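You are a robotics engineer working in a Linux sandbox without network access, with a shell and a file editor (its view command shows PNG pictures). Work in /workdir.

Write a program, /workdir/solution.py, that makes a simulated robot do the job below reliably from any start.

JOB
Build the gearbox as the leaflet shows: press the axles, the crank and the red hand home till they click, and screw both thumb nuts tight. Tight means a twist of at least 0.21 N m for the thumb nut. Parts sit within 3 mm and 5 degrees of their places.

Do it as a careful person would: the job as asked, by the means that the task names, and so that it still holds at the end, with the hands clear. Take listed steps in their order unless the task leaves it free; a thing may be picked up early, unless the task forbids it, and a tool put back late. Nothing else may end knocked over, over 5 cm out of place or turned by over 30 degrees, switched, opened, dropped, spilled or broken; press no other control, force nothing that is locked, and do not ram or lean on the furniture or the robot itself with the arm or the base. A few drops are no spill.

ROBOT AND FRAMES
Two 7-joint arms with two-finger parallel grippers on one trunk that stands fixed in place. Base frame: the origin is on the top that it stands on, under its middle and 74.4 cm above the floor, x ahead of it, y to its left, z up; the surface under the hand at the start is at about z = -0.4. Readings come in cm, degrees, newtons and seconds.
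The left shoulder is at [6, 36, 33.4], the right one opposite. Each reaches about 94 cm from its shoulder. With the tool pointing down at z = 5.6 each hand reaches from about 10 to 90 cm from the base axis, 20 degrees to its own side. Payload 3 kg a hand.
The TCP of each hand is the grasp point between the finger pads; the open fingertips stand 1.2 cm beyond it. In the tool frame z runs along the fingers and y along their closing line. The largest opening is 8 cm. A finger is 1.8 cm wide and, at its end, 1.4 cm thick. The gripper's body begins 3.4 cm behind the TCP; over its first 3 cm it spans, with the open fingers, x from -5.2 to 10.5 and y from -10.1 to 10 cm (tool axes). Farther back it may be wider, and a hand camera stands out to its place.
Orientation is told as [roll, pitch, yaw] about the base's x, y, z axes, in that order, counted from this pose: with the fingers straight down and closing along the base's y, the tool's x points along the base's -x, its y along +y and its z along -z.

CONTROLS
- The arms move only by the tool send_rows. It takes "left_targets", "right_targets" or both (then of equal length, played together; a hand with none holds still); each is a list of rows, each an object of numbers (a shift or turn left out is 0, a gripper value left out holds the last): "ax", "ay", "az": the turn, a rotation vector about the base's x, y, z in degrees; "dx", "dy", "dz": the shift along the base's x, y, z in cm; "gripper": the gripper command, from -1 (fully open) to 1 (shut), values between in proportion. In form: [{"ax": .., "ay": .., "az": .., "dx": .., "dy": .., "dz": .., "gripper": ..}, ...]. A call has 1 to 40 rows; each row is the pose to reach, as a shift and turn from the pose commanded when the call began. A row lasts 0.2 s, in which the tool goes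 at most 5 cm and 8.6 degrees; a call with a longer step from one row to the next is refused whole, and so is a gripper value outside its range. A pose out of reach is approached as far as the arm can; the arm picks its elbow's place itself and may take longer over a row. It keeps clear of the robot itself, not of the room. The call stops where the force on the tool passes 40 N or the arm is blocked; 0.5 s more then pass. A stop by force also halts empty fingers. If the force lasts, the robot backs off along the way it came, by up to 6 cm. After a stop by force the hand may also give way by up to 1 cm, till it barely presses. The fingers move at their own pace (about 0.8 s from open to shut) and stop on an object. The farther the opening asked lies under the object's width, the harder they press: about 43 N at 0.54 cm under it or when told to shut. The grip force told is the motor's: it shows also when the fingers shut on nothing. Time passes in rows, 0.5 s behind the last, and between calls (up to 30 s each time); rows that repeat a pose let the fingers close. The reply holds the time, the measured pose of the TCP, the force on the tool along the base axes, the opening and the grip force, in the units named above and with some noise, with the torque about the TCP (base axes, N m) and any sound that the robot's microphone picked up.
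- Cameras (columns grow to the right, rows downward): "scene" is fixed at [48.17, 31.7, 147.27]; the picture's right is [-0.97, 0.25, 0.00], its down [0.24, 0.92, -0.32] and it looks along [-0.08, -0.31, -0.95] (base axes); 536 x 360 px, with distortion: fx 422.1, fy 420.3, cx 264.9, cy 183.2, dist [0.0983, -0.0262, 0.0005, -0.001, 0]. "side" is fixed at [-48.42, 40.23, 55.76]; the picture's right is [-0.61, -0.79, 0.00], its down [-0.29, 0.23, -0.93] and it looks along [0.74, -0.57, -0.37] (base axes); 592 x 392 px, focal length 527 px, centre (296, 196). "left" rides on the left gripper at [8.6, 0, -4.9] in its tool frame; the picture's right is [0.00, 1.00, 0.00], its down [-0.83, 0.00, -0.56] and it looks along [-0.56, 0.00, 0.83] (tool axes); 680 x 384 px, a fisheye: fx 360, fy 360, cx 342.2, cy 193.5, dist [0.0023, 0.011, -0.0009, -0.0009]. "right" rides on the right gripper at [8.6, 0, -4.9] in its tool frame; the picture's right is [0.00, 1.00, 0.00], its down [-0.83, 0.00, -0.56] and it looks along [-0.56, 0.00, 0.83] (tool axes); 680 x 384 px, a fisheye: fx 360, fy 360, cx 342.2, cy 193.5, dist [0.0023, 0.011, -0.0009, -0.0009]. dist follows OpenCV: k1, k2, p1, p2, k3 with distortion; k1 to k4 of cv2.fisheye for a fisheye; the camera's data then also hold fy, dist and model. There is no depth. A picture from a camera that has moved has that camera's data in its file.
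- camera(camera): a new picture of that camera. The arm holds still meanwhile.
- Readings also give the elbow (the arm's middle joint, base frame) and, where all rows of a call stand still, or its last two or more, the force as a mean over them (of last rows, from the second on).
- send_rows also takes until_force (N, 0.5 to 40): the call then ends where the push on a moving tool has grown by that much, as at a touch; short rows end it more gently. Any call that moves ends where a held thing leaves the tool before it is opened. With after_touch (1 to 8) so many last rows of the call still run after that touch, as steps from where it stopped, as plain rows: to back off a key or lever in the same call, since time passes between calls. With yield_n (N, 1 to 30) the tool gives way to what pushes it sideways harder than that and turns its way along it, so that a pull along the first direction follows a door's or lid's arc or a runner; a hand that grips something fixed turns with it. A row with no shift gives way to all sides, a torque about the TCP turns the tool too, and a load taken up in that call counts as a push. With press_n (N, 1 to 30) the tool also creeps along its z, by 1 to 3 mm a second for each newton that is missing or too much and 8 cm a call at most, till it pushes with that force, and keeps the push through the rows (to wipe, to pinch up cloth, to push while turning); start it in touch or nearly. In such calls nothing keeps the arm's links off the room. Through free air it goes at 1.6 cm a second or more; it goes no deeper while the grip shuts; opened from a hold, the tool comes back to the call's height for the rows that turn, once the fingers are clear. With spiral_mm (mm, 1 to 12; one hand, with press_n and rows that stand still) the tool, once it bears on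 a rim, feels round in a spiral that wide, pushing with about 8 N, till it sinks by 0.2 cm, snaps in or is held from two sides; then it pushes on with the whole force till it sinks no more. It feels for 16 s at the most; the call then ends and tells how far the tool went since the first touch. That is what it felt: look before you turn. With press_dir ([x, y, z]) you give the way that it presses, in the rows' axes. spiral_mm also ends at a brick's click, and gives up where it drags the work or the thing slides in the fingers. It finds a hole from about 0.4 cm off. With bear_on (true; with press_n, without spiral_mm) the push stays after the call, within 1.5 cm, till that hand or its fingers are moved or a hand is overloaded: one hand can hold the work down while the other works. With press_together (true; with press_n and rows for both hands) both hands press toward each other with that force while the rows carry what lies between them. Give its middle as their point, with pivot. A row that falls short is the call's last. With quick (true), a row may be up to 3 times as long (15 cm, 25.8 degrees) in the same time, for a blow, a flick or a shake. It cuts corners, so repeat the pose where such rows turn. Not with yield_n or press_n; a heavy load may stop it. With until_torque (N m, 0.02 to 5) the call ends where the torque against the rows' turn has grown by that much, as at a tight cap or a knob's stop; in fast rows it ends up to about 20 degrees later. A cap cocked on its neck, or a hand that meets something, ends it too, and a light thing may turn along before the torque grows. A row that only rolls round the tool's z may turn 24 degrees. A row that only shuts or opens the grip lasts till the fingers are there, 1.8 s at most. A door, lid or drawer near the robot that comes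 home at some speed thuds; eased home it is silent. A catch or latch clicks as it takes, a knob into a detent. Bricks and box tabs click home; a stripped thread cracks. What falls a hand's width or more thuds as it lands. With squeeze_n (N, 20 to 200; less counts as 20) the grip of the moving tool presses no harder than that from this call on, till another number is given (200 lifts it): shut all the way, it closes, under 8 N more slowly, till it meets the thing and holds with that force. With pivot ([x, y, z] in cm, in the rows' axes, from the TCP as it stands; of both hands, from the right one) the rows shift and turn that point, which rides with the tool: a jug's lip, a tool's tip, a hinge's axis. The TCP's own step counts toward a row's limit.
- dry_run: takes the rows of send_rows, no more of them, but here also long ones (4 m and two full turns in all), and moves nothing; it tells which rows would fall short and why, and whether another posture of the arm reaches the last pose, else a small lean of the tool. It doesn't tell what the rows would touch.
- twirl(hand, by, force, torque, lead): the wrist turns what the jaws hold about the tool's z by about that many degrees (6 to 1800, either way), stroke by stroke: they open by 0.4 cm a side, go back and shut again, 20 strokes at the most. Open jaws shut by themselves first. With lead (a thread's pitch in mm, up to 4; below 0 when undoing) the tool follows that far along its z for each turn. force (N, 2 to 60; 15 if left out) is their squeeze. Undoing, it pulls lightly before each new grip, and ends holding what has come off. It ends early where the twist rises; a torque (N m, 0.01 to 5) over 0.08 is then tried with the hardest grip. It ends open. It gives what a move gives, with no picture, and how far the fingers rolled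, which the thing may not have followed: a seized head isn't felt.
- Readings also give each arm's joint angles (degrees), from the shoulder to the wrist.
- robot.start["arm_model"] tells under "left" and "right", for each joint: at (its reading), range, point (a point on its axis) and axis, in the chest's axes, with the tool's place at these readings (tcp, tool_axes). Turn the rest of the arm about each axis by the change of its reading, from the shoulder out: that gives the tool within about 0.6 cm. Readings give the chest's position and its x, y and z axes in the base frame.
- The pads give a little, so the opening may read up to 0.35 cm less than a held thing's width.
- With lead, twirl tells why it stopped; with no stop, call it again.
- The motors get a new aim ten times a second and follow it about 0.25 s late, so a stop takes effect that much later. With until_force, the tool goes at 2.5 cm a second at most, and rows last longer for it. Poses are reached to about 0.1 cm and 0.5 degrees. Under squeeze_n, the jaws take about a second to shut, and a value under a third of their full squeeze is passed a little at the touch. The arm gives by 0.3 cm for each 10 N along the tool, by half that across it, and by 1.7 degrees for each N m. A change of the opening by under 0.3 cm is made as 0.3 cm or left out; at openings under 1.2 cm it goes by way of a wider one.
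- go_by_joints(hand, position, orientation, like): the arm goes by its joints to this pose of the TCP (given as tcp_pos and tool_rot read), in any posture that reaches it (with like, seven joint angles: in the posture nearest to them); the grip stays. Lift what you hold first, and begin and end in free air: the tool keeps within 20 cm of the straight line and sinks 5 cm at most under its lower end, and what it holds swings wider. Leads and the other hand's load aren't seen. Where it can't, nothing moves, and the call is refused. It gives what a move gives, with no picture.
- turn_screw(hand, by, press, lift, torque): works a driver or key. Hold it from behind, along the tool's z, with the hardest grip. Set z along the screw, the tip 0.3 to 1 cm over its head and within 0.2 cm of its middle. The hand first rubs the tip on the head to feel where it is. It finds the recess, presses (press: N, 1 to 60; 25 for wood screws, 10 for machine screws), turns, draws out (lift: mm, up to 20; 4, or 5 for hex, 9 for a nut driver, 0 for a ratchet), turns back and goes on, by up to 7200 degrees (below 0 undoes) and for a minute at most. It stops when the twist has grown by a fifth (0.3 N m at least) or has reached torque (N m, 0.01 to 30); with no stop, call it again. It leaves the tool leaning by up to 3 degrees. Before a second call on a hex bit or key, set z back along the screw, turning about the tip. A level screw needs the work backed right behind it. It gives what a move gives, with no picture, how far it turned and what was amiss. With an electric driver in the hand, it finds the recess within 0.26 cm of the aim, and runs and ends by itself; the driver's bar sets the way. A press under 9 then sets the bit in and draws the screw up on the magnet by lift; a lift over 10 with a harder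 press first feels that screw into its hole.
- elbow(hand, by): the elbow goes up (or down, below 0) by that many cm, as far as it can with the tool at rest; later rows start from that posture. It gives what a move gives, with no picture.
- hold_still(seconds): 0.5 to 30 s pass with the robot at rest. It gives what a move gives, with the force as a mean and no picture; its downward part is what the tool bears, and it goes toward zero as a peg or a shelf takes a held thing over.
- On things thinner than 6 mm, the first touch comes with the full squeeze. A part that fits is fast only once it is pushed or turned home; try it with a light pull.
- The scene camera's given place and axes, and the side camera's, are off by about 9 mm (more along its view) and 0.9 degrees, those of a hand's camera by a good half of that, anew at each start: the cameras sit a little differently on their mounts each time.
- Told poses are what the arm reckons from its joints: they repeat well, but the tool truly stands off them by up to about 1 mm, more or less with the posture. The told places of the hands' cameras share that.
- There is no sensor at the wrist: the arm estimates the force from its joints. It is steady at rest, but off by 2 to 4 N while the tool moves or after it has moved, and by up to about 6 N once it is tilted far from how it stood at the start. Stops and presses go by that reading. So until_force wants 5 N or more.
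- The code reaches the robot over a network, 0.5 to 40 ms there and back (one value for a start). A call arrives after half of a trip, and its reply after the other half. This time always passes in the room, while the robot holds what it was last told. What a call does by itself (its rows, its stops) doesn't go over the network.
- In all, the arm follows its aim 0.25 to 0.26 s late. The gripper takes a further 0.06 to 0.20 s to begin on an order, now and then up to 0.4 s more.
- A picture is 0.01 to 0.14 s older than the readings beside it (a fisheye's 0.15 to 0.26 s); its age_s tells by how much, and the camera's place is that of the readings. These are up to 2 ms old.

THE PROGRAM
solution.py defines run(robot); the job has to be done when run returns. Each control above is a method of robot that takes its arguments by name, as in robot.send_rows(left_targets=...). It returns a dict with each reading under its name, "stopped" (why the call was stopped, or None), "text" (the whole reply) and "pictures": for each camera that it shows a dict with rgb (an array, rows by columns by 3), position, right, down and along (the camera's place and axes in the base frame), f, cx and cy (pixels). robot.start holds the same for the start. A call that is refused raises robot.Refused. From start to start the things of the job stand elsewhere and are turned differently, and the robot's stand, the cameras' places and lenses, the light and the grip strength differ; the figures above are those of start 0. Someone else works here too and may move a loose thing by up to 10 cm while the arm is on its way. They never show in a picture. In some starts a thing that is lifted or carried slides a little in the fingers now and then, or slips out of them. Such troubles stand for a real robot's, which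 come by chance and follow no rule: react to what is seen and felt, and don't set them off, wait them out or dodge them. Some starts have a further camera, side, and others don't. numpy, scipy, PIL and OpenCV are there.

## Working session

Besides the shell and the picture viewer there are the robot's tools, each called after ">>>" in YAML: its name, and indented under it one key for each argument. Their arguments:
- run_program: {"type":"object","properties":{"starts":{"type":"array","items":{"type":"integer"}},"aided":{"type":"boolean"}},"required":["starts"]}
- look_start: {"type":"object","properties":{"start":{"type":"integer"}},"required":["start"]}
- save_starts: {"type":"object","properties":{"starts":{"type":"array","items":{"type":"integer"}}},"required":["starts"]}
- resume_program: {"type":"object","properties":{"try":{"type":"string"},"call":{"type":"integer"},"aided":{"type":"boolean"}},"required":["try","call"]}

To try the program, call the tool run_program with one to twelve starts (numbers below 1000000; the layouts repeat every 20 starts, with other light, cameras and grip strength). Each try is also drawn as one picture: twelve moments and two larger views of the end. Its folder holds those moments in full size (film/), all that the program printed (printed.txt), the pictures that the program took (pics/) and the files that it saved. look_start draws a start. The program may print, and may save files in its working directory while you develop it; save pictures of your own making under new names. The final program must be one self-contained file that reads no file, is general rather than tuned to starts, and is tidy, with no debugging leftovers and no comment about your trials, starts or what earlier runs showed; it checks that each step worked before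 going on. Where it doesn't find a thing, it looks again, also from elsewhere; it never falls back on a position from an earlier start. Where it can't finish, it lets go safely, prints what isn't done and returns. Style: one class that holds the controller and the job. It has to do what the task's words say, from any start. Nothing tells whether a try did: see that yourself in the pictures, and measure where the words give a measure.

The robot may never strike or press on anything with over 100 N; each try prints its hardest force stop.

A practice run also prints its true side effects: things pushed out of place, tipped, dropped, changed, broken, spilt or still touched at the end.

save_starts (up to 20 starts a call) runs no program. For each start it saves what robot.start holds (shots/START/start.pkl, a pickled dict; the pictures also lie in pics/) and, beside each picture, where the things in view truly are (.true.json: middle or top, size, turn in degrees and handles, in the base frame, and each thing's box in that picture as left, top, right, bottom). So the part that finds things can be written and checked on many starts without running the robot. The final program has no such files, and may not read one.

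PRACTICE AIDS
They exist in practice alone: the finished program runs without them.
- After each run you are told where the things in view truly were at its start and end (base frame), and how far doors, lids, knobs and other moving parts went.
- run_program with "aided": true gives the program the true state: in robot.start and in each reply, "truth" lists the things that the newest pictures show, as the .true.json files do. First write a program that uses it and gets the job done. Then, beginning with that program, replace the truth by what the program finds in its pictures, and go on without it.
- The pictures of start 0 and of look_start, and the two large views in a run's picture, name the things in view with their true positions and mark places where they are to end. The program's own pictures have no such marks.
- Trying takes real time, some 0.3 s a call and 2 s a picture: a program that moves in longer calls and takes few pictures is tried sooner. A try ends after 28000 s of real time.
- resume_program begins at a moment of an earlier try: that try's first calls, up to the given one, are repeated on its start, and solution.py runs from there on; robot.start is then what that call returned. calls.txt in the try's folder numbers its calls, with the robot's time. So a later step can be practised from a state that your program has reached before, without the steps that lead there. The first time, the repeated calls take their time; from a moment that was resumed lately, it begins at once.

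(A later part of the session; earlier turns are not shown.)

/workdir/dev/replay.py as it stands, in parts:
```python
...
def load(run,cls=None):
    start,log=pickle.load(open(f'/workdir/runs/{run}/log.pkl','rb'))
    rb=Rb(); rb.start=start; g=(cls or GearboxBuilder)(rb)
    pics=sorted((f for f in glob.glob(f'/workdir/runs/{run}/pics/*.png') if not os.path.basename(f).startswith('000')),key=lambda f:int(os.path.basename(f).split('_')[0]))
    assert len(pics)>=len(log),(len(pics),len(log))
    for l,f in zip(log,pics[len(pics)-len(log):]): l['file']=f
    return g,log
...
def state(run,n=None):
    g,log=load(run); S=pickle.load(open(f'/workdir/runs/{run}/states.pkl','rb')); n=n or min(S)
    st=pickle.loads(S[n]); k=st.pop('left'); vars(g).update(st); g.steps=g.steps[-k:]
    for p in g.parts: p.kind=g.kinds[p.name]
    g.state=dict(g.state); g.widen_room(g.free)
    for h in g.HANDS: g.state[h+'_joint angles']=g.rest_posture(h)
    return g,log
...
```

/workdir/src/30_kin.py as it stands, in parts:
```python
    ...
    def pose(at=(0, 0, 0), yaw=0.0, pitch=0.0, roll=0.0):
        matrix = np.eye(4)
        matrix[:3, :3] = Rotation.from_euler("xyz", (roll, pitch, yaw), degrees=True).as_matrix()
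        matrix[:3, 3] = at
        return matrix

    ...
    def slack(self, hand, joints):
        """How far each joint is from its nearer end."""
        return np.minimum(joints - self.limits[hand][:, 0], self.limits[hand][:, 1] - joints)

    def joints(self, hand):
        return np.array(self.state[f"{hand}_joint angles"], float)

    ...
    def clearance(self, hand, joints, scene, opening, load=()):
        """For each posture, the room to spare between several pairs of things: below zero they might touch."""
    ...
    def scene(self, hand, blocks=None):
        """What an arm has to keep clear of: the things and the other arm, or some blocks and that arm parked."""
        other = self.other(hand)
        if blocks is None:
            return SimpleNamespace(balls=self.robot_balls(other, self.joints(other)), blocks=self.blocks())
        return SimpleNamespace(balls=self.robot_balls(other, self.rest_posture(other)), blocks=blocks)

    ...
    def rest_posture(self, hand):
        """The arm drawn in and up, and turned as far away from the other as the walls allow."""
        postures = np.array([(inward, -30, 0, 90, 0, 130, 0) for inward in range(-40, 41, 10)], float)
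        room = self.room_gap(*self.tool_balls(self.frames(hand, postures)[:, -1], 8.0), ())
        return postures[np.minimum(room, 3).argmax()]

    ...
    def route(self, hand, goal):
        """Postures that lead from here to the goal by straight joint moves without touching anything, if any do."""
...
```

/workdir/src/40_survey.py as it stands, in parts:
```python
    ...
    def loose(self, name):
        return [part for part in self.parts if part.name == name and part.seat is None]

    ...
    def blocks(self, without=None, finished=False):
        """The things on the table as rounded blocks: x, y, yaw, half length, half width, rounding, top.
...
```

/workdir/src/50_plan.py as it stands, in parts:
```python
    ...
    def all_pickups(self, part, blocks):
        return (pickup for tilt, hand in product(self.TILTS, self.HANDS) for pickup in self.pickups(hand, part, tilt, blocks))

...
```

```bash
cd /workdir && sed -n '490,516p;550,575p' runs/048_start31/printed.txt | cut -c1-260; sed -n '221,320p' runs/048_start31/printed.txt | grep -v "go_b\|look" | cut -c1-200
```

```text
    #451 l send  [27.04 26.33 12.51] [  0.   32.1 -40.3] F [ 0.2 -0.5  0.6] Tz 0.14 op 1.68 30.1  
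    #452 l send {'until_force': 7} [27.04 26.33 10.7 ] [  0.   32.1 -40.3] F [-1.1  0.4  1.7] Tz 0.06 op 1.68 30.3  
    #453 l send {'until_force': 7} [27.01 26.27  8.38] [  0.   32.1 -40.3] F [0.5 0.1 1.6] Tz 0.15 op 1.68 30.4  
    #454 l send {'until_force': 7} [27.01 26.27  5.01] [  0.   32.1 -40.3] F [-0.5 -0.7  2.5] Tz 0.12 op 1.68 29.5  
    #455 l send  [27.01 26.28  5.01] [  0.   32.1 -40.3] F [-0.4 -0.8  2.6] Tz 0.11 op 2.78 0.0  
    #456 l send  [26.98 26.3  12.53] [  0.   32.  -40.3] F [-2.3 -0.3  1.1] Tz 0.17 op 2.78 0.1  
    #458 look ([26.8, 26.4, 2.2], 6.0, 0, [1.7, 2.7])
  agree settle 0.89
STEP 6 # 458 medium collar 2.725 t 1006.7 real 1270 base [25.13 24.32 -0.18] -130.37
  pick medium collar left [-10.61 -11.13  -0.18] tilt 32 w 1.8 cost 2.54 [149.  33. -31. 119.  -9.  55. -42.]
    #459 l send  [26.99 26.29 12.51] [  0.   32.1 -40.3] F [-2.4 -0.3  1. ] Tz 0.16 op 3.58 0.0  
    #460 l go_b  [42.46 41.62 39.81] [ 2.1 20.9  3.2] F [0.1 0.4 1.4] Tz -0.01 op 3.58 0.0  
    #461 l go_b  [25.54 52.4  69.29] [ 0.  10.2 40.2] F [ 0.  -0.3  1.1] Tz -0.01 op 3.58 0.1  
Setback: the arm did not get there.
  pick medium collar left [-10.61 -11.13  -0.18] tilt 32 w 1.8 cost 3.46 [-26. -39. 141. 113.   5.  62. -40.]
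Setback: the arm did not get there.
  pick medium collar left [-10.61 -11.13  -0.18] tilt -32 w 1.8 cost 3.32 [  63.   57.   62.  105.  -54.   90. -169.]
Setback: the arm did not get there.
  pick medium collar left [-10.61 -11.13  -0.18] tilt 32 w 1.8 cost 3.54 [154.  39. -39. 113.   5.  62. -40.]
Setback: the arm did not get there.
  pick medium collar right [-10.61 -11.13  -0.18] tilt 20 w 1.8 cost 2.65 [ 56. -21.  89. 170.   8.  20. -72.]
    #462 r send  [ 31.15 -31.59  69.33] [-0.2  9.9 10.2] F [-1.2  0.3  1.7] Tz -0.15 op 3.55 0.0  
Setback: the arm did not get there.
  pick medium collar right [-10.61 -11.13  -0.18] tilt 20 w 1.8 cost 2.65 [ 56. -21.  89. 170.   8.  20. -72.]
Setback: the arm did not get there.
  pick medium collar right [-10.61 -11.13  -0.18] tilt 20 w 1.8 cost 2.65 [ 56. -21.  89. 170.   8.  20. -72.]
Setback: the arm did not get there.
Setback: the arm did not get there.
Stopped: too many tries at the medium collar. Not done: medium collar, tall collar, pinion, white gear, blue gear, green gear, sleeve, sleeve, bridge, ring, nut, nut, crank, red hand.
END t 1039.2 real 1417
                                                                                                                                                                                                                                                                    
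  drag short collar right [8.88 6.5  0.  ] [-32.   8. 150.] [11.   23.27  2.94] [ 29.  52.  48. 118.  -9.  26. -73.]
    #200 r send  [27.85  8.51  8.24] [  0.2 -20.   84.2] F [-1.1 -1.9 -0.1] Tz -0.19 op 7.99 0.0  
    #203 r send  [10.93 23.28  3.44] [  9.3 -31.1 144.5] F [-2.2 -1.8  0. ] Tz -0.27 op 7.99 0.0  
    #204 r send {'until_force': 7} [11.   23.31  2.94] [  8.7 -31.1 144.8] F [-2.3 -1.4  0.4] Tz -0.26 op 7.99 0.1 the force on the tool changed by as much as was asked 
    #205 r send  [10.98 23.28  3.17] [  9.3 -31.1 144.5] F [-2.4 -1.8 -0.8] Tz -0.35 op 7.99 0.2  
    #206 r send {'until_force': 7} [11.01 23.31  2.94] [  8.7 -31.2 144.8] F [-2.4 -1.4 -0.9] Tz -0.37 op 7.99 0.0 the force on the tool changed by as much as was asked 
    #207 r send  [11.02 23.32  2.92] [  8.6 -31.3 144.9] F [-2.2 -1.9  5.3] Tz -0.31 op 7.97 0.1  
    #208 r send {'until_force': 20} [11.28 23.58  2.9 ] [  8.6 -31.3 145.1] F [-4.8 -3.3  6.8] Tz -0.27 op 7.94 0.0  {'right hand out of reach, approached as far as the arm can': "row 2 (row 2: the ar
    #209 r send  [11.28 23.58  2.9 ] [  8.6 -31.3 145.1] F [-4.7 -3.3  6.9] Tz -0.27 op 7.94 0.0  
    #210 r send  [11.35 23.49  3.69] [  9.3 -31.2 144.5] F [-1.3 -1.6 -2.4] Tz -0.41 op 7.99 0.1  
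    #211 r send  [12.13 23.22  4.89] [  9.3 -31.2 144.5] F [-2.3 -1.2 -1.9] Tz -0.4 op 7.99 0.1  
Setback: no hand got at the short collar.
  located short collar [22.17 34.43 -0.2 ] -> [13.56 28.23 -0.19] up 1.0 belief 0.75
  drag short collar left [4.82 1.34 0.  ] [ 52. -14.  -0.] [14.11 23.22  3.42] [-37.  21.  51. 170.  11.  46.   2.]
    #229 l send  [14.12 23.23  3.93] [-22.8  50.1 -18.3] F [-0.5 -1.2  1. ] Tz -0.18 op 7.94 0.0  
    #230 l send {'until_force': 7} [14.15 23.22  3.43] [-22.7  49.9 -18.1] F [0.6 1.3 3.9] Tz 0.11 op 7.94 0.1 the force on the tool changed by as much as was asked 
    #231 l send  [14.1  23.3   3.68] [-22.8  50.  -18.2] F [-0.7  1.1  3.9] Tz 0.1 op 7.94 0.1  
    #232 l send {'until_force': 7} [14.11 23.17  3.41] [-22.6  49.9 -18.1] F [ 0.9 -0.5  3.8] Tz -0.08 op 7.94 0.1 the force on the tool changed by as much as was asked 
    #233 l send  [14.1  23.2   3.34] [-21.9  49.2 -17.6] F [-2.1 -1.4 14.1] Tz -0.1 op 7.94 0.0  
    #234 l send {'until_force': 20} [14.62 23.38  3.34] [-21.8  49.3 -17.8] F [-1.3  0.7 10.8] Tz 0.11 op 7.94 0.0 the force on the tool changed by as much as was asked 
    #235 l send  [14.61 23.37  3.31] [-21.2  49.2 -17.4] F [ 0.  -1.5 16.2] Tz 0.15 op 7.92 0.2  
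    #236 l send  [14.52 23.37  4.37] [-22.7  50.1 -18.4] F [-0.4 -0.7  4.4] Tz -0.13 op 7.94 0.0  
    #237 l send  [15.7  23.59  5.23] [-22.8  50.2 -18.5] F [ 0.5 -1.3  2.6] Tz -0.04 op 7.94 0.1  
Setback: no hand got at the short collar.
  located short collar [18.38 29.57 -0.19] -> [13.96 28.37 -0.19] up 1.0 belief 0.8
  drag short collar left [6.65 2.19 0.  ] [ 46.   6. -79.] [18.75 28.8   2.76] [-64. -17. 127. 171.  -7.  42. -10.]
    #256 l send  [18.8  28.79  3.29] [  8.5  46.  -72.9] F [-0.9  1.7  0.8] Tz 0.15 op 7.94 0.0  
    #257 l send {'until_force': 7} [18.78 28.79  2.73] [  8.6  46.  -72.8] F [-0.3  0.7  4.4] Tz 0.03 op 7.94 0.1 the force on the tool changed by as much as was asked 
    #258 l send  [18.75 28.81  2.91] [  8.5  46.  -72.9] F [-1.1 -0.1  2.5] Tz 0.19 op 7.94 0.1  
    #259 l send {'until_force': 7} [18.8  28.66  2.74] [  8.7  46.  -72.8] F [-1.1  1.7  2.7] Tz 0.1 op 7.97 0.1 the force on the tool changed by as much as was asked 
    #260 l send  [18.75 28.79  2.69] [  9.2  46.2 -72.3] F [ 0.8  3.8 18.9] Tz 0.26 op 7.97 0.5  
    #261 l send {'until_force': 20} [18.92 28.83  2.68] [  9.   46.1 -72.3] F [-1.9  0.5  9.1] Tz 0.11 op 7.94 0.0 the force on the tool changed by as much as was asked 
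    #262 l send  [18.92 28.77  2.7 ] [  9.4  46.2 -72. ] F [-1.9  0.1 15. ] Tz 0.04 op 7.92 0.0  
    #263 l send  [18.94 28.84  3.47] [  9.   46.  -72.3] F [-1.4  1.1  1. ] Tz -0.03 op 7.94 0.0  
    #264 l send  [19.07 27.79  4.52] [  9.   46.  -72.5] F [0.6 1.7 1.7] Tz -0.02 op 7.94 0.1  
Setback: no hand got at the short collar.
  located short collar [20.61 30.56 -0.19] -> [14.12 28.49 -0.19] up 1.0 belief 0.84
  drag short collar right [ 2.08 -2.16  0.  ] [ 49. -11.   3.] [14.97 23.98  3.19] [52. 54. 21. 87. 24. 73. 58.]
    #286 r send  [14.99 23.96  3.68] [-16.5  47.7  -9.2] F [-2.8 -0.7 -0.1] Tz -0.24 op 7.99 0.1  
    #287 r send {'until_force': 7} [15.01 24.13  3.19] [-15.9  47.8  -8.9] F [-3.2  0.3  0.7] Tz -0.32 op 7.99 0.1 the force on the tool changed by as much as was asked 
    #288 r send  [14.94 24.04  3.4 ] [-16.3  47.7  -9.1] F [-3.3 -0.1 -0.8] Tz -0.29 op 7.99 0.1  
    #289 r send {'until_force': 7} [14.98 24.1   3.23] [-16.3  47.6  -9.1] F [-3.   0.4  1.8] Tz -0.37 op 7.99 0.0 the force on the tool changed by as much as was asked 
    #290 r send  [15.   24.14  3.16] [-15.5  47.7  -8.5] F [-2.6 -0.1  7.1] Tz -0.3 op 7.97 0.1  
    #291 r send {'until_force': 20} [16.96 22.07  3.17] [-15.2  47.9  -8.1] F [-5.5  1.6  6.8] Tz -0.2 op 7.99 0.0  
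    #292 r send  [16.96 22.07  3.17] [-15.2  47.9  -8.1] F [-5.4  1.6  7. ] Tz -0.18 op 7.99 0.2  
    #293 r send  [16.99 21.85  4.11] [-16.4  47.6  -9.2] F [-2.6 -0.4 -1. ] Tz -0.37 op 7.99 0.1  
    #294 r send  [18.14 22.11  5.05] [-16.5  47.6  -9.2] F [-2.7  0.3 -1.5] Tz -0.4 op 7.99 0.0  
Setback: no hand got at the short collar.
  located short collar [16.2  26.34 -0.19] -> [16.06 26.31 -0.19] up 1.0 belief 0.92
```

View /workdir/runs/048_start31/film.png

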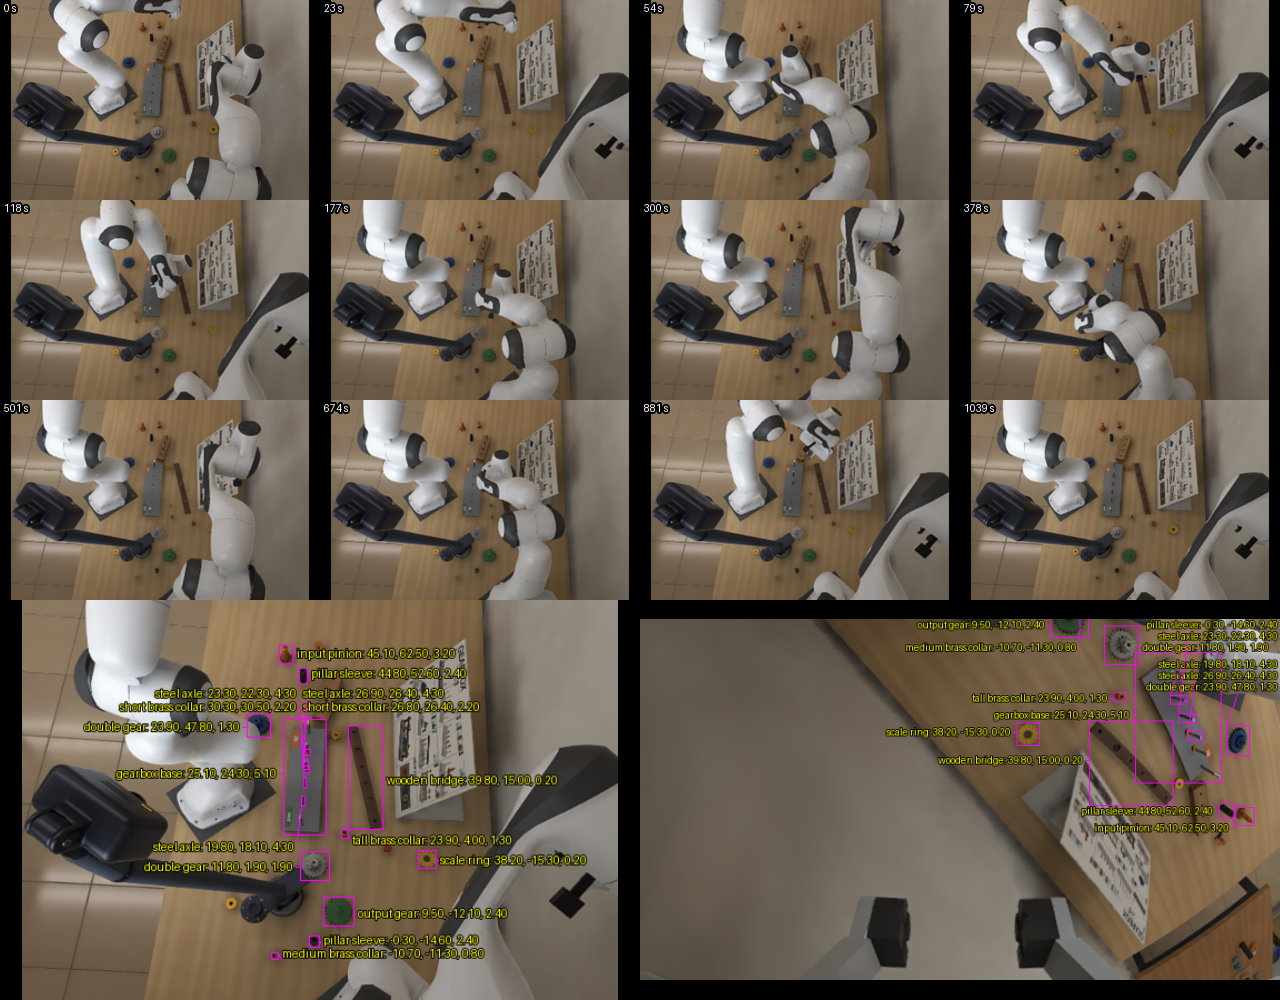

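```bash
cd /workdir/dev && cat replay.py && cat > t_route.py <<'EOF'
from replay import *
from t_sup import *
g,log=load('048_start31'); S=pickle.load(open('/workdir/runs/048_start31/states.pkl','rb')); st=pickle.loads(S[458]); st.pop('index'); vars(g).update(st)
for p in g.parts: p.kind=g.kinds[p.name]
g.state=dict(g.state)
for h in g.HANDS: g.state[h+'_joint angles']=g.rest_posture(h); g.state[h+'_opening']=3.6
if __name__=='__main__':
  for name in ('medium collar','sleeve','nut'):
    for part in g.loose(name):
        if part.pose[0,3]>5: continue
        for p in sorted(g.all_pickups(part,g.blocks(part)),key=lambda p:p.cost):
            t=time.time(); r=[len(g.route(p.hand,p.joints)) for _ in range(3)]
            print(name,part.pose[:2,3].round(),p.hand,p.tilt,round(p.cost,1),p.joints.round(),g.clearance(p.hand,p.joints,g.scene(p.hand),3.6).round(1),r,f'{time.time()-t:.1f}s',flush=True)
EOF
OMP_NUM_THREADS=1 python3 t_route.py
```

```text
from off import *
import os,json
from PIL import Image
def load(run,cls=None):
    start,log=pickle.load(open(f'/workdir/runs/{run}/log.pkl','rb'))
    rb=Rb(); rb.start=start; g=(cls or GearboxBuilder)(rb)
    pics=sorted((f for f in glob.glob(f'/workdir/runs/{run}/pics/*.png') if not os.path.basename(f).startswith('000')),key=lambda f:int(os.path.basename(f).split('_')[0]))
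    assert len(pics)>=len(log),(len(pics),len(log))
    for l,f in zip(log,pics[len(pics)-len(log):]): l['file']=f
    return g,log
def mk(g,l):
    p=dict(l['pic']); p['rgb']=np.array(Image.open(l['file']).convert('RGB'))
    return g.view(l['hand'],p,l['tool'],l['opening'])
def state(run,n=None):
    g,log=load(run); S=pickle.load(open(f'/workdir/runs/{run}/states.pkl','rb')); n=n or min(S)
    st=pickle.loads(S[n]); k=st.pop('left'); vars(g).update(st); g.steps=g.steps[-k:]
    for p in g.parts: p.kind=g.kinds[p.name]
    g.state=dict(g.state); g.widen_room(g.free)
    for h in g.HANDS: g.state[h+'_joint angles']=g.rest_posture(h)
    return g,log
SURV=sorted(os.path.basename(d) for d in glob.glob('/workdir/runs/02[78]_start*'))
TN={'gearbox base':'base','short brass collar':'short collar','medium brass collar':'medium collar','tall brass collar':'tall collar','input pinion':'pinion','output gear':'green gear','pillar sleeve':'sleeve','wooden bridge':'bridge','scale ring':'ring','steel axle':'axle','thumb nut':'nut','indicator hand':'red hand','crank':'crank','axle holder':'holder','leaflet':'leaflet'}
def tname(t): return TN.get(t['name']) or ('white gear' if t['size'][2]>4 else 'blue gear')
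def truth(log): return [(tname(t),np.array(t['centre']),t) for t in {(t['name'],round(t['centre'][0]),round(t['centre'][1])):t for l in log for t in l['truth'] or []}.values()]
def report(g,T):
    out=[]
    for name,c,t in T:
        d=min([g.apart(p.pose[:3,3],c) for p in g.parts if p.name==name]+[99])
        if d>.45: out.append(f'{name}@{c[:2].round()} {d:.1f}')
    out+=[f'lack {n}' for n in ('nut','crank','red hand','holder') if g.lacking(n)]
    return out,[f'{p.name} {p.belief:.2f}' for p in g.parts if p.belief<.5 and p.name!='axle']
def layout(run):
    g,log=state(run)
    g.parts=[r for r in pickle.load(open('/workdir/data/id.pkl','rb')) if r[0]==run][0][1]
    g.parts=[g.part(p.name,p.pose,p.belief) for p in g.parts]
    g.base=[p for p in g.parts if p.name=='base'][0]
    g.steps=[SimpleNamespace(name=n,x=x,entry=e,home=h,how=w) for n,x,e,h,w in g.STEPS]
    return g
medium collar [-11. -11.] left 32 2.6 [149.  33. -31. 119.  -9.  55. -42.] [[26.4  5.5 11.8 31.  21.7  9.  10.4  2.2  0.4]] [0, 0, 0] 11.6s
medium collar [-11. -11.] right 20 2.7 [ 56. -21.  89. 170.   8.  20. -72.] [[21.1  5.6  1.3  7.5  3.4 32.1 37.4  3.   7.9]] [0, 0, 0] 7.7s
medium collar [-11. -11.] left 41 2.9 [150.  43. -34. 105.  -1.  72. -36.] [[23.1  5.3  7.2 34.1 23.6  7.2 10.5  5.9  4. ]] [0, 0, 0] 11.7s
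medium collar [-11. -11.] left 50 3.3 [135.  49. -22.  89.  -2.  91. -24.] [[19.6  5.   4.2 37.7 25.9  5.1  8.4  8.   0.9]] [0, 0, 0] 6.3s
medium collar [-11. -11.] left -32 3.3 [  63.   57.   62.  105.  -54.   90. -169.] [[19.3  5.5 10.9 35.9 25.8  6.1  1.1  6.8  1. ]] [0, 0, 0] 9.6s
medium collar [-11. -11.] right -20 3.3 [ 56. -21.  89. 170.   8.  20. 108.] [[21.1  5.6  1.3  7.5  3.4 32.1 37.4  3.   7.9]] [0, 0, 0] 8.0s
medium collar [-11. -11.] left -41 3.5 [ 140.   43.  -28.   99.    3.   80. -206.] [[19.4  5.8  7.3 36.9 24.3  5.8  6.9  7.3  0.7]] [0, 0, 0] 5.3s
medium collar [-11. -11.] left 56 3.6 [142.  45. -19. 100. -23.  81. -32.] [[30.3  4.8  3.9 32.3 25.4  9.5 17.1  5.2  3.8]] [0, 0, 0] 12.4s
medium collar [-11. -11.] right 41 3.7 [ 33. -24. 115. 155. -11.  45. -38.] [[27.9  5.3  1.3  9.2 11.5 31.6 39.7  3.4  9.4]] [0, 0, 0] 7.3s
medium collar [-11. -11.] right 32 4.2 [ 24.  -9. 115. 159. -27.  40. -29.] [[26.4  5.5  8.9  9.   8.7 31.  37.6  2.2  8.3]] [0, 0, 0] 7.6s
medium collar [-11. -11.] right 50 4.2 [ 23. -26. 128. 149. -17.  53. -31.] [[29.4  5.   1.8  9.4 13.6 32.1 40.3  4.5 10.4]] [0, 0, 0] 7.7s
medium collar [-11. -11.] right -32 4.5 [ 111.    5.   25.  158.  -41.   46. -199.] [[26.4  5.5 11.8  9.   9.3 31.  33.4  2.2  8.3]] [0, 0, 0] 8.6s
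medium collar [-11. -11.] right 56 4.5 [143.  20.   5. 143. -40.  70. -11.] [[30.3  4.8  3.9  9.5 13.8 32.3 32.9  5.2 11.2]] [0, 0, 0] 8.4s
medium collar [-11. -11.] right -41 4.5 [ 142.    8.   -0.  153.  -38.   54. -198.] [[27.9  5.8  8.5  9.4 11.4 31.7 34.9  3.4  9.6]] [0, 0, 0] 8.6s
sleeve [ -0. -14.] left 20 2.3 [ 36.  26.  53. 136.  -1.  29.  87.] [[ 3.5  5.5 18.9 28.6 17.7  0.5  0.3  2.2  4.1]] [3, 3, 3] 0.2s
sleeve [ -0. -14.] left -20 2.3 [ 36.  26.  53. 136.  -1.  29. -93.] [[ 3.5  5.5 18.9 28.6 17.7  0.5  0.3  2.2  4.1]] [3, 3, 3] 0.2s
sleeve [ -0. -14.] left 0 2.6 [  58.   18.   37.  135.  -21.   32. -173.] [[ 9.6  5.5 19.7 35.6 19.1  3.6  0.6  6.2  0.6]] [3, 3, 0] 4.1s
sleeve [ -0. -14.] left 32 2.8 [ 23.  36.  61. 135.   0.  31.  80.] [[ 2.5  5.3 17.3 28.3 17.9  1.   2.6  2.5  7.4]] [3, 3, 3] 0.3s
sleeve [ -0. -14.] left 41 3.4 [ 16.  48.  65. 134.  -5.  34.  80.] [[ 2.3  5.1 15.7 28.6 18.5  0.9  5.   1.7  9.3]] [3, 3, 3] 0.4s
sleeve [ -0. -14.] left 50 4.0 [ 13.  54.  65. 132.  -0.  38.  73.] [[ 2.1  4.4 13.7 29.3 18.7  1.1  7.4  1.2  8.9]] [3, 3, 3] 0.3s
sleeve [ -0. -14.] left 56 4.5 [ 13.  57.  64. 130.   5.  41.  67.] [[ 2.2  3.3  7.6 29.9 18.9  1.2  7.6  1.   8.7]] [3, 3, 3] 0.6s
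sleeve [ -0. -14.] right 50 4.6 [ 49. -23.  95. 164. -11.  54. -33.] [[13.7  4.9  0.8  4.8  6.4 30.9 38.1  0.4  6.5]] [0, 0, 0] 6.4s
sleeve [ -0. -14.] right 41 4.7 [ 71. -16.  65. 169. -20.  49. -31.] [[12.2  5.1  4.8  5.   2.3 31.  37.   1.   7.1]] [0, 0, 0] 4.9s
sleeve [ -0. -14.] right -41 5.0 [ 106.   -8.   26.  168.  -33.   54. -201.] [[12.2  5.1 10.7  5.   4.4 31.  36.7  1.   7.1]] [0, 0, 0] 7.9s
sleeve [ -0. -14.] right 56 5.1 [ 31. -17. 112. 160. -21.  60. -24.] [[14.7  4.7  4.8  4.6  8.7 30.9 37.9  0.1  6.2]] [0, 0, 0] 7.4s
nut [-12.   7.] right 32 3.0 [153.  27. -30. 127. -15.  50. -40.] [[37.   5.4 13.  26.6 18.8 14.1 22.4  2.3  3.7]] [0, 0, 0] 9.5s
nut [-12.   7.] left -32 3.3 [-134.   36.  -72.  167.   15.   11.   90.] [[26.3  5.4 13.9 10.3  3.9 33.6 33.6  3.6  8. ]] [3, 3, 3] 0.5s
nut [-12.   7.] right 41 3.4 [149.  31. -23. 121. -21.  60. -34.] [[38.7  5.2 12.2 27.1 19.7 14.5 22.9  3.   4.8]] [0, 0, 0] 9.1s
nut [-12.   7.] left 32 3.6 [ 19. -22. 120. 150.  -7.  41. -42.] [[37.   5.4 13.9 14.1 14.4 26.6 26.3  2.3  4.1]] [0, 0, 0] 8.1s
nut [-12.   7.] right 50 3.7 [135.  38. -10. 107. -21.  79. -23.] [[34.8  4.9 10.2 30.2 22.4 12.5 20.4  4.4  2.2]] [0, 0, 0] 8.4s
nut [-12.   7.] left 50 3.8 [-123.   57.  -55.  168.   39.    4.  -99.] [[21.   4.9 10.2  7.3  1.1 33.8 40.9  5.3 11.1]] [3, 4, 3] 2.8s
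nut [-12.   7.] right 56 3.9 [129.  42.  -2. 101. -26.  88. -20.] [[35.4  4.8  8.8 30.6 23.1 12.5 20.5  4.9  1.4]] [0, 0, 0] 5.2s
nut [-12.   7.] left 56 4.0 [-117.   64.  -53.  167.   39.    9.  -93.] [[20.4  4.8  8.8  6.4  1.9 35.3 42.4  6.4 12. ]] [4, 4, 4] 6.8s
nut [-12.   7.] left 41 4.1 [ 12. -25. 129. 145. -12.  50. -36.] [[38.7  5.2 12.2 14.5 16.4 27.1 28.   3.   7.3]] [0, 0, 0] 8.2s
```

```bash
cd /workdir/dev && cat > t_route2.py <<'EOF'
from t_route import *
from multiprocessing import Pool
def rrt(self,hand,goal,step=45,N=1500):
    start, scene, opening = self.joints(hand), self.scene(hand), self.opening(hand); load=()
    W=np.array((1, 1, 0.7, 0.8, 0.4, 0.4, 0.2))
    def clear(q): return self.clearance(hand,q,scene,opening,load)
    def ok(a,b):
        share=np.linspace(0,1,int(np.linalg.norm((a-b)*W)/2)+7)[:,None]; room=clear(a+share*(b-a))
        return (room>=np.minimum(np.minimum(room[0]+2*share,room[-1]+2*(1-share))-.4,1.5)).all()
    tree=[goal]; par=[-1]
    for i in range(N):
        q=self.random.uniform(*self.limits[hand].T) if i%3 else start+self.random.normal(0,25,7)
        d=np.linalg.norm((np.array(tree)-q)*W,axis=1); k=d.argmin()
        q=tree[k]+(q-tree[k])*min(1,self.random.uniform(10,step)/d[k])
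        if q[3]>35 and self.slack(hand,q).min()>2 and clear(q).min()>1 and ok(tree[k],q):
            tree.append(q); par.append(k)
            if ok(start,q):
                n=2; k=len(tree)-1
                while par[k]>=0: k=par[k]; n+=1
                return n,i
    return 0,len(tree)
def one(p):
    t=time.time(); r=[rrt(g,p.hand,p.joints) for _ in range(2)]
    return f'{p.part.name} {p.hand} {p.tilt} {p.joints.round()} {r} {time.time()-t:.0f}s'
if __name__=='__main__':
    P=[p for name in ('medium collar','nut') for part in g.loose(name) if part.pose[0,3]<5 for p in sorted(g.all_pickups(part,g.blocks(part)),key=lambda p:p.cost)[:9]]
    for o in Pool(2).imap(one,P): print(o,flush=True)
EOF
OMP_NUM_THREADS=1 timeout 550 python3 t_route2.py
```

```text
medium collar left 32 [149.  33. -31. 119.  -9.  55. -42.] [(7, 416), (12, 356)] 1s
medium collar right 20 [ 56. -21.  89. 170.   8.  20. -72.] [(9, 502), (13, 845)] 2s
medium collar left 41 [150.  43. -34. 105.  -1.  72. -36.] [(11, 238), (8, 436)] 1s
medium collar left 50 [135.  49. -22.  89.  -2.  91. -24.] [(13, 469), (10, 604)] 1s
medium collar left -32 [  63.   57.   62.  105.  -54.   90. -169.] [(0, 12), (0, 1)] 3s
medium collar right -20 [ 56. -21.  89. 170.   8.  20. 108.] [(13, 880), (14, 1487)] 3s
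medium collar left -41 [ 140.   43.  -28.   99.    3.   80. -206.] [(11, 659), (10, 250)] 1s
medium collar left 56 [142.  45. -19. 100. -23.  81. -32.] [(11, 587), (9, 541)] 2s
medium collar right 41 [ 33. -24. 115. 155. -11.  45. -38.] [(0, 62), (16, 1468)] 5s
nut right 32 [153.  27. -30. 127. -15.  50. -40.] [(10, 290), (11, 391)] 1s
nut left -32 [-134.   36.  -72.  167.   15.   11.   90.] [(7, 41), (6, 6)] 0s
nut right 41 [149.  31. -23. 121. -21.  60. -34.] [(17, 1238), (7, 317)] 2s
nut left 32 [ 19. -22. 120. 150.  -7.  41. -42.] [(7, 433), (14, 314)] 1s
nut right 50 [135.  38. -10. 107. -21.  79. -23.] [(0, 56), (14, 204)] 2s
nut left 50 [-123.   57.  -55.  168.   39.    4.  -99.] [(7, 61), (8, 149)] 0s
nut right 56 [129.  42.  -2. 101. -26.  88. -20.] [(13, 1332), (0, 55)] 4s
nut left 56 [-117.   64.  -53.  167.   39.    9.  -93.] [(6, 21), (9, 132)] 0s
nut left 41 [ 12. -25. 129. 145. -12.  50. -36.] [(12, 143), (14, 691)] 2s
```

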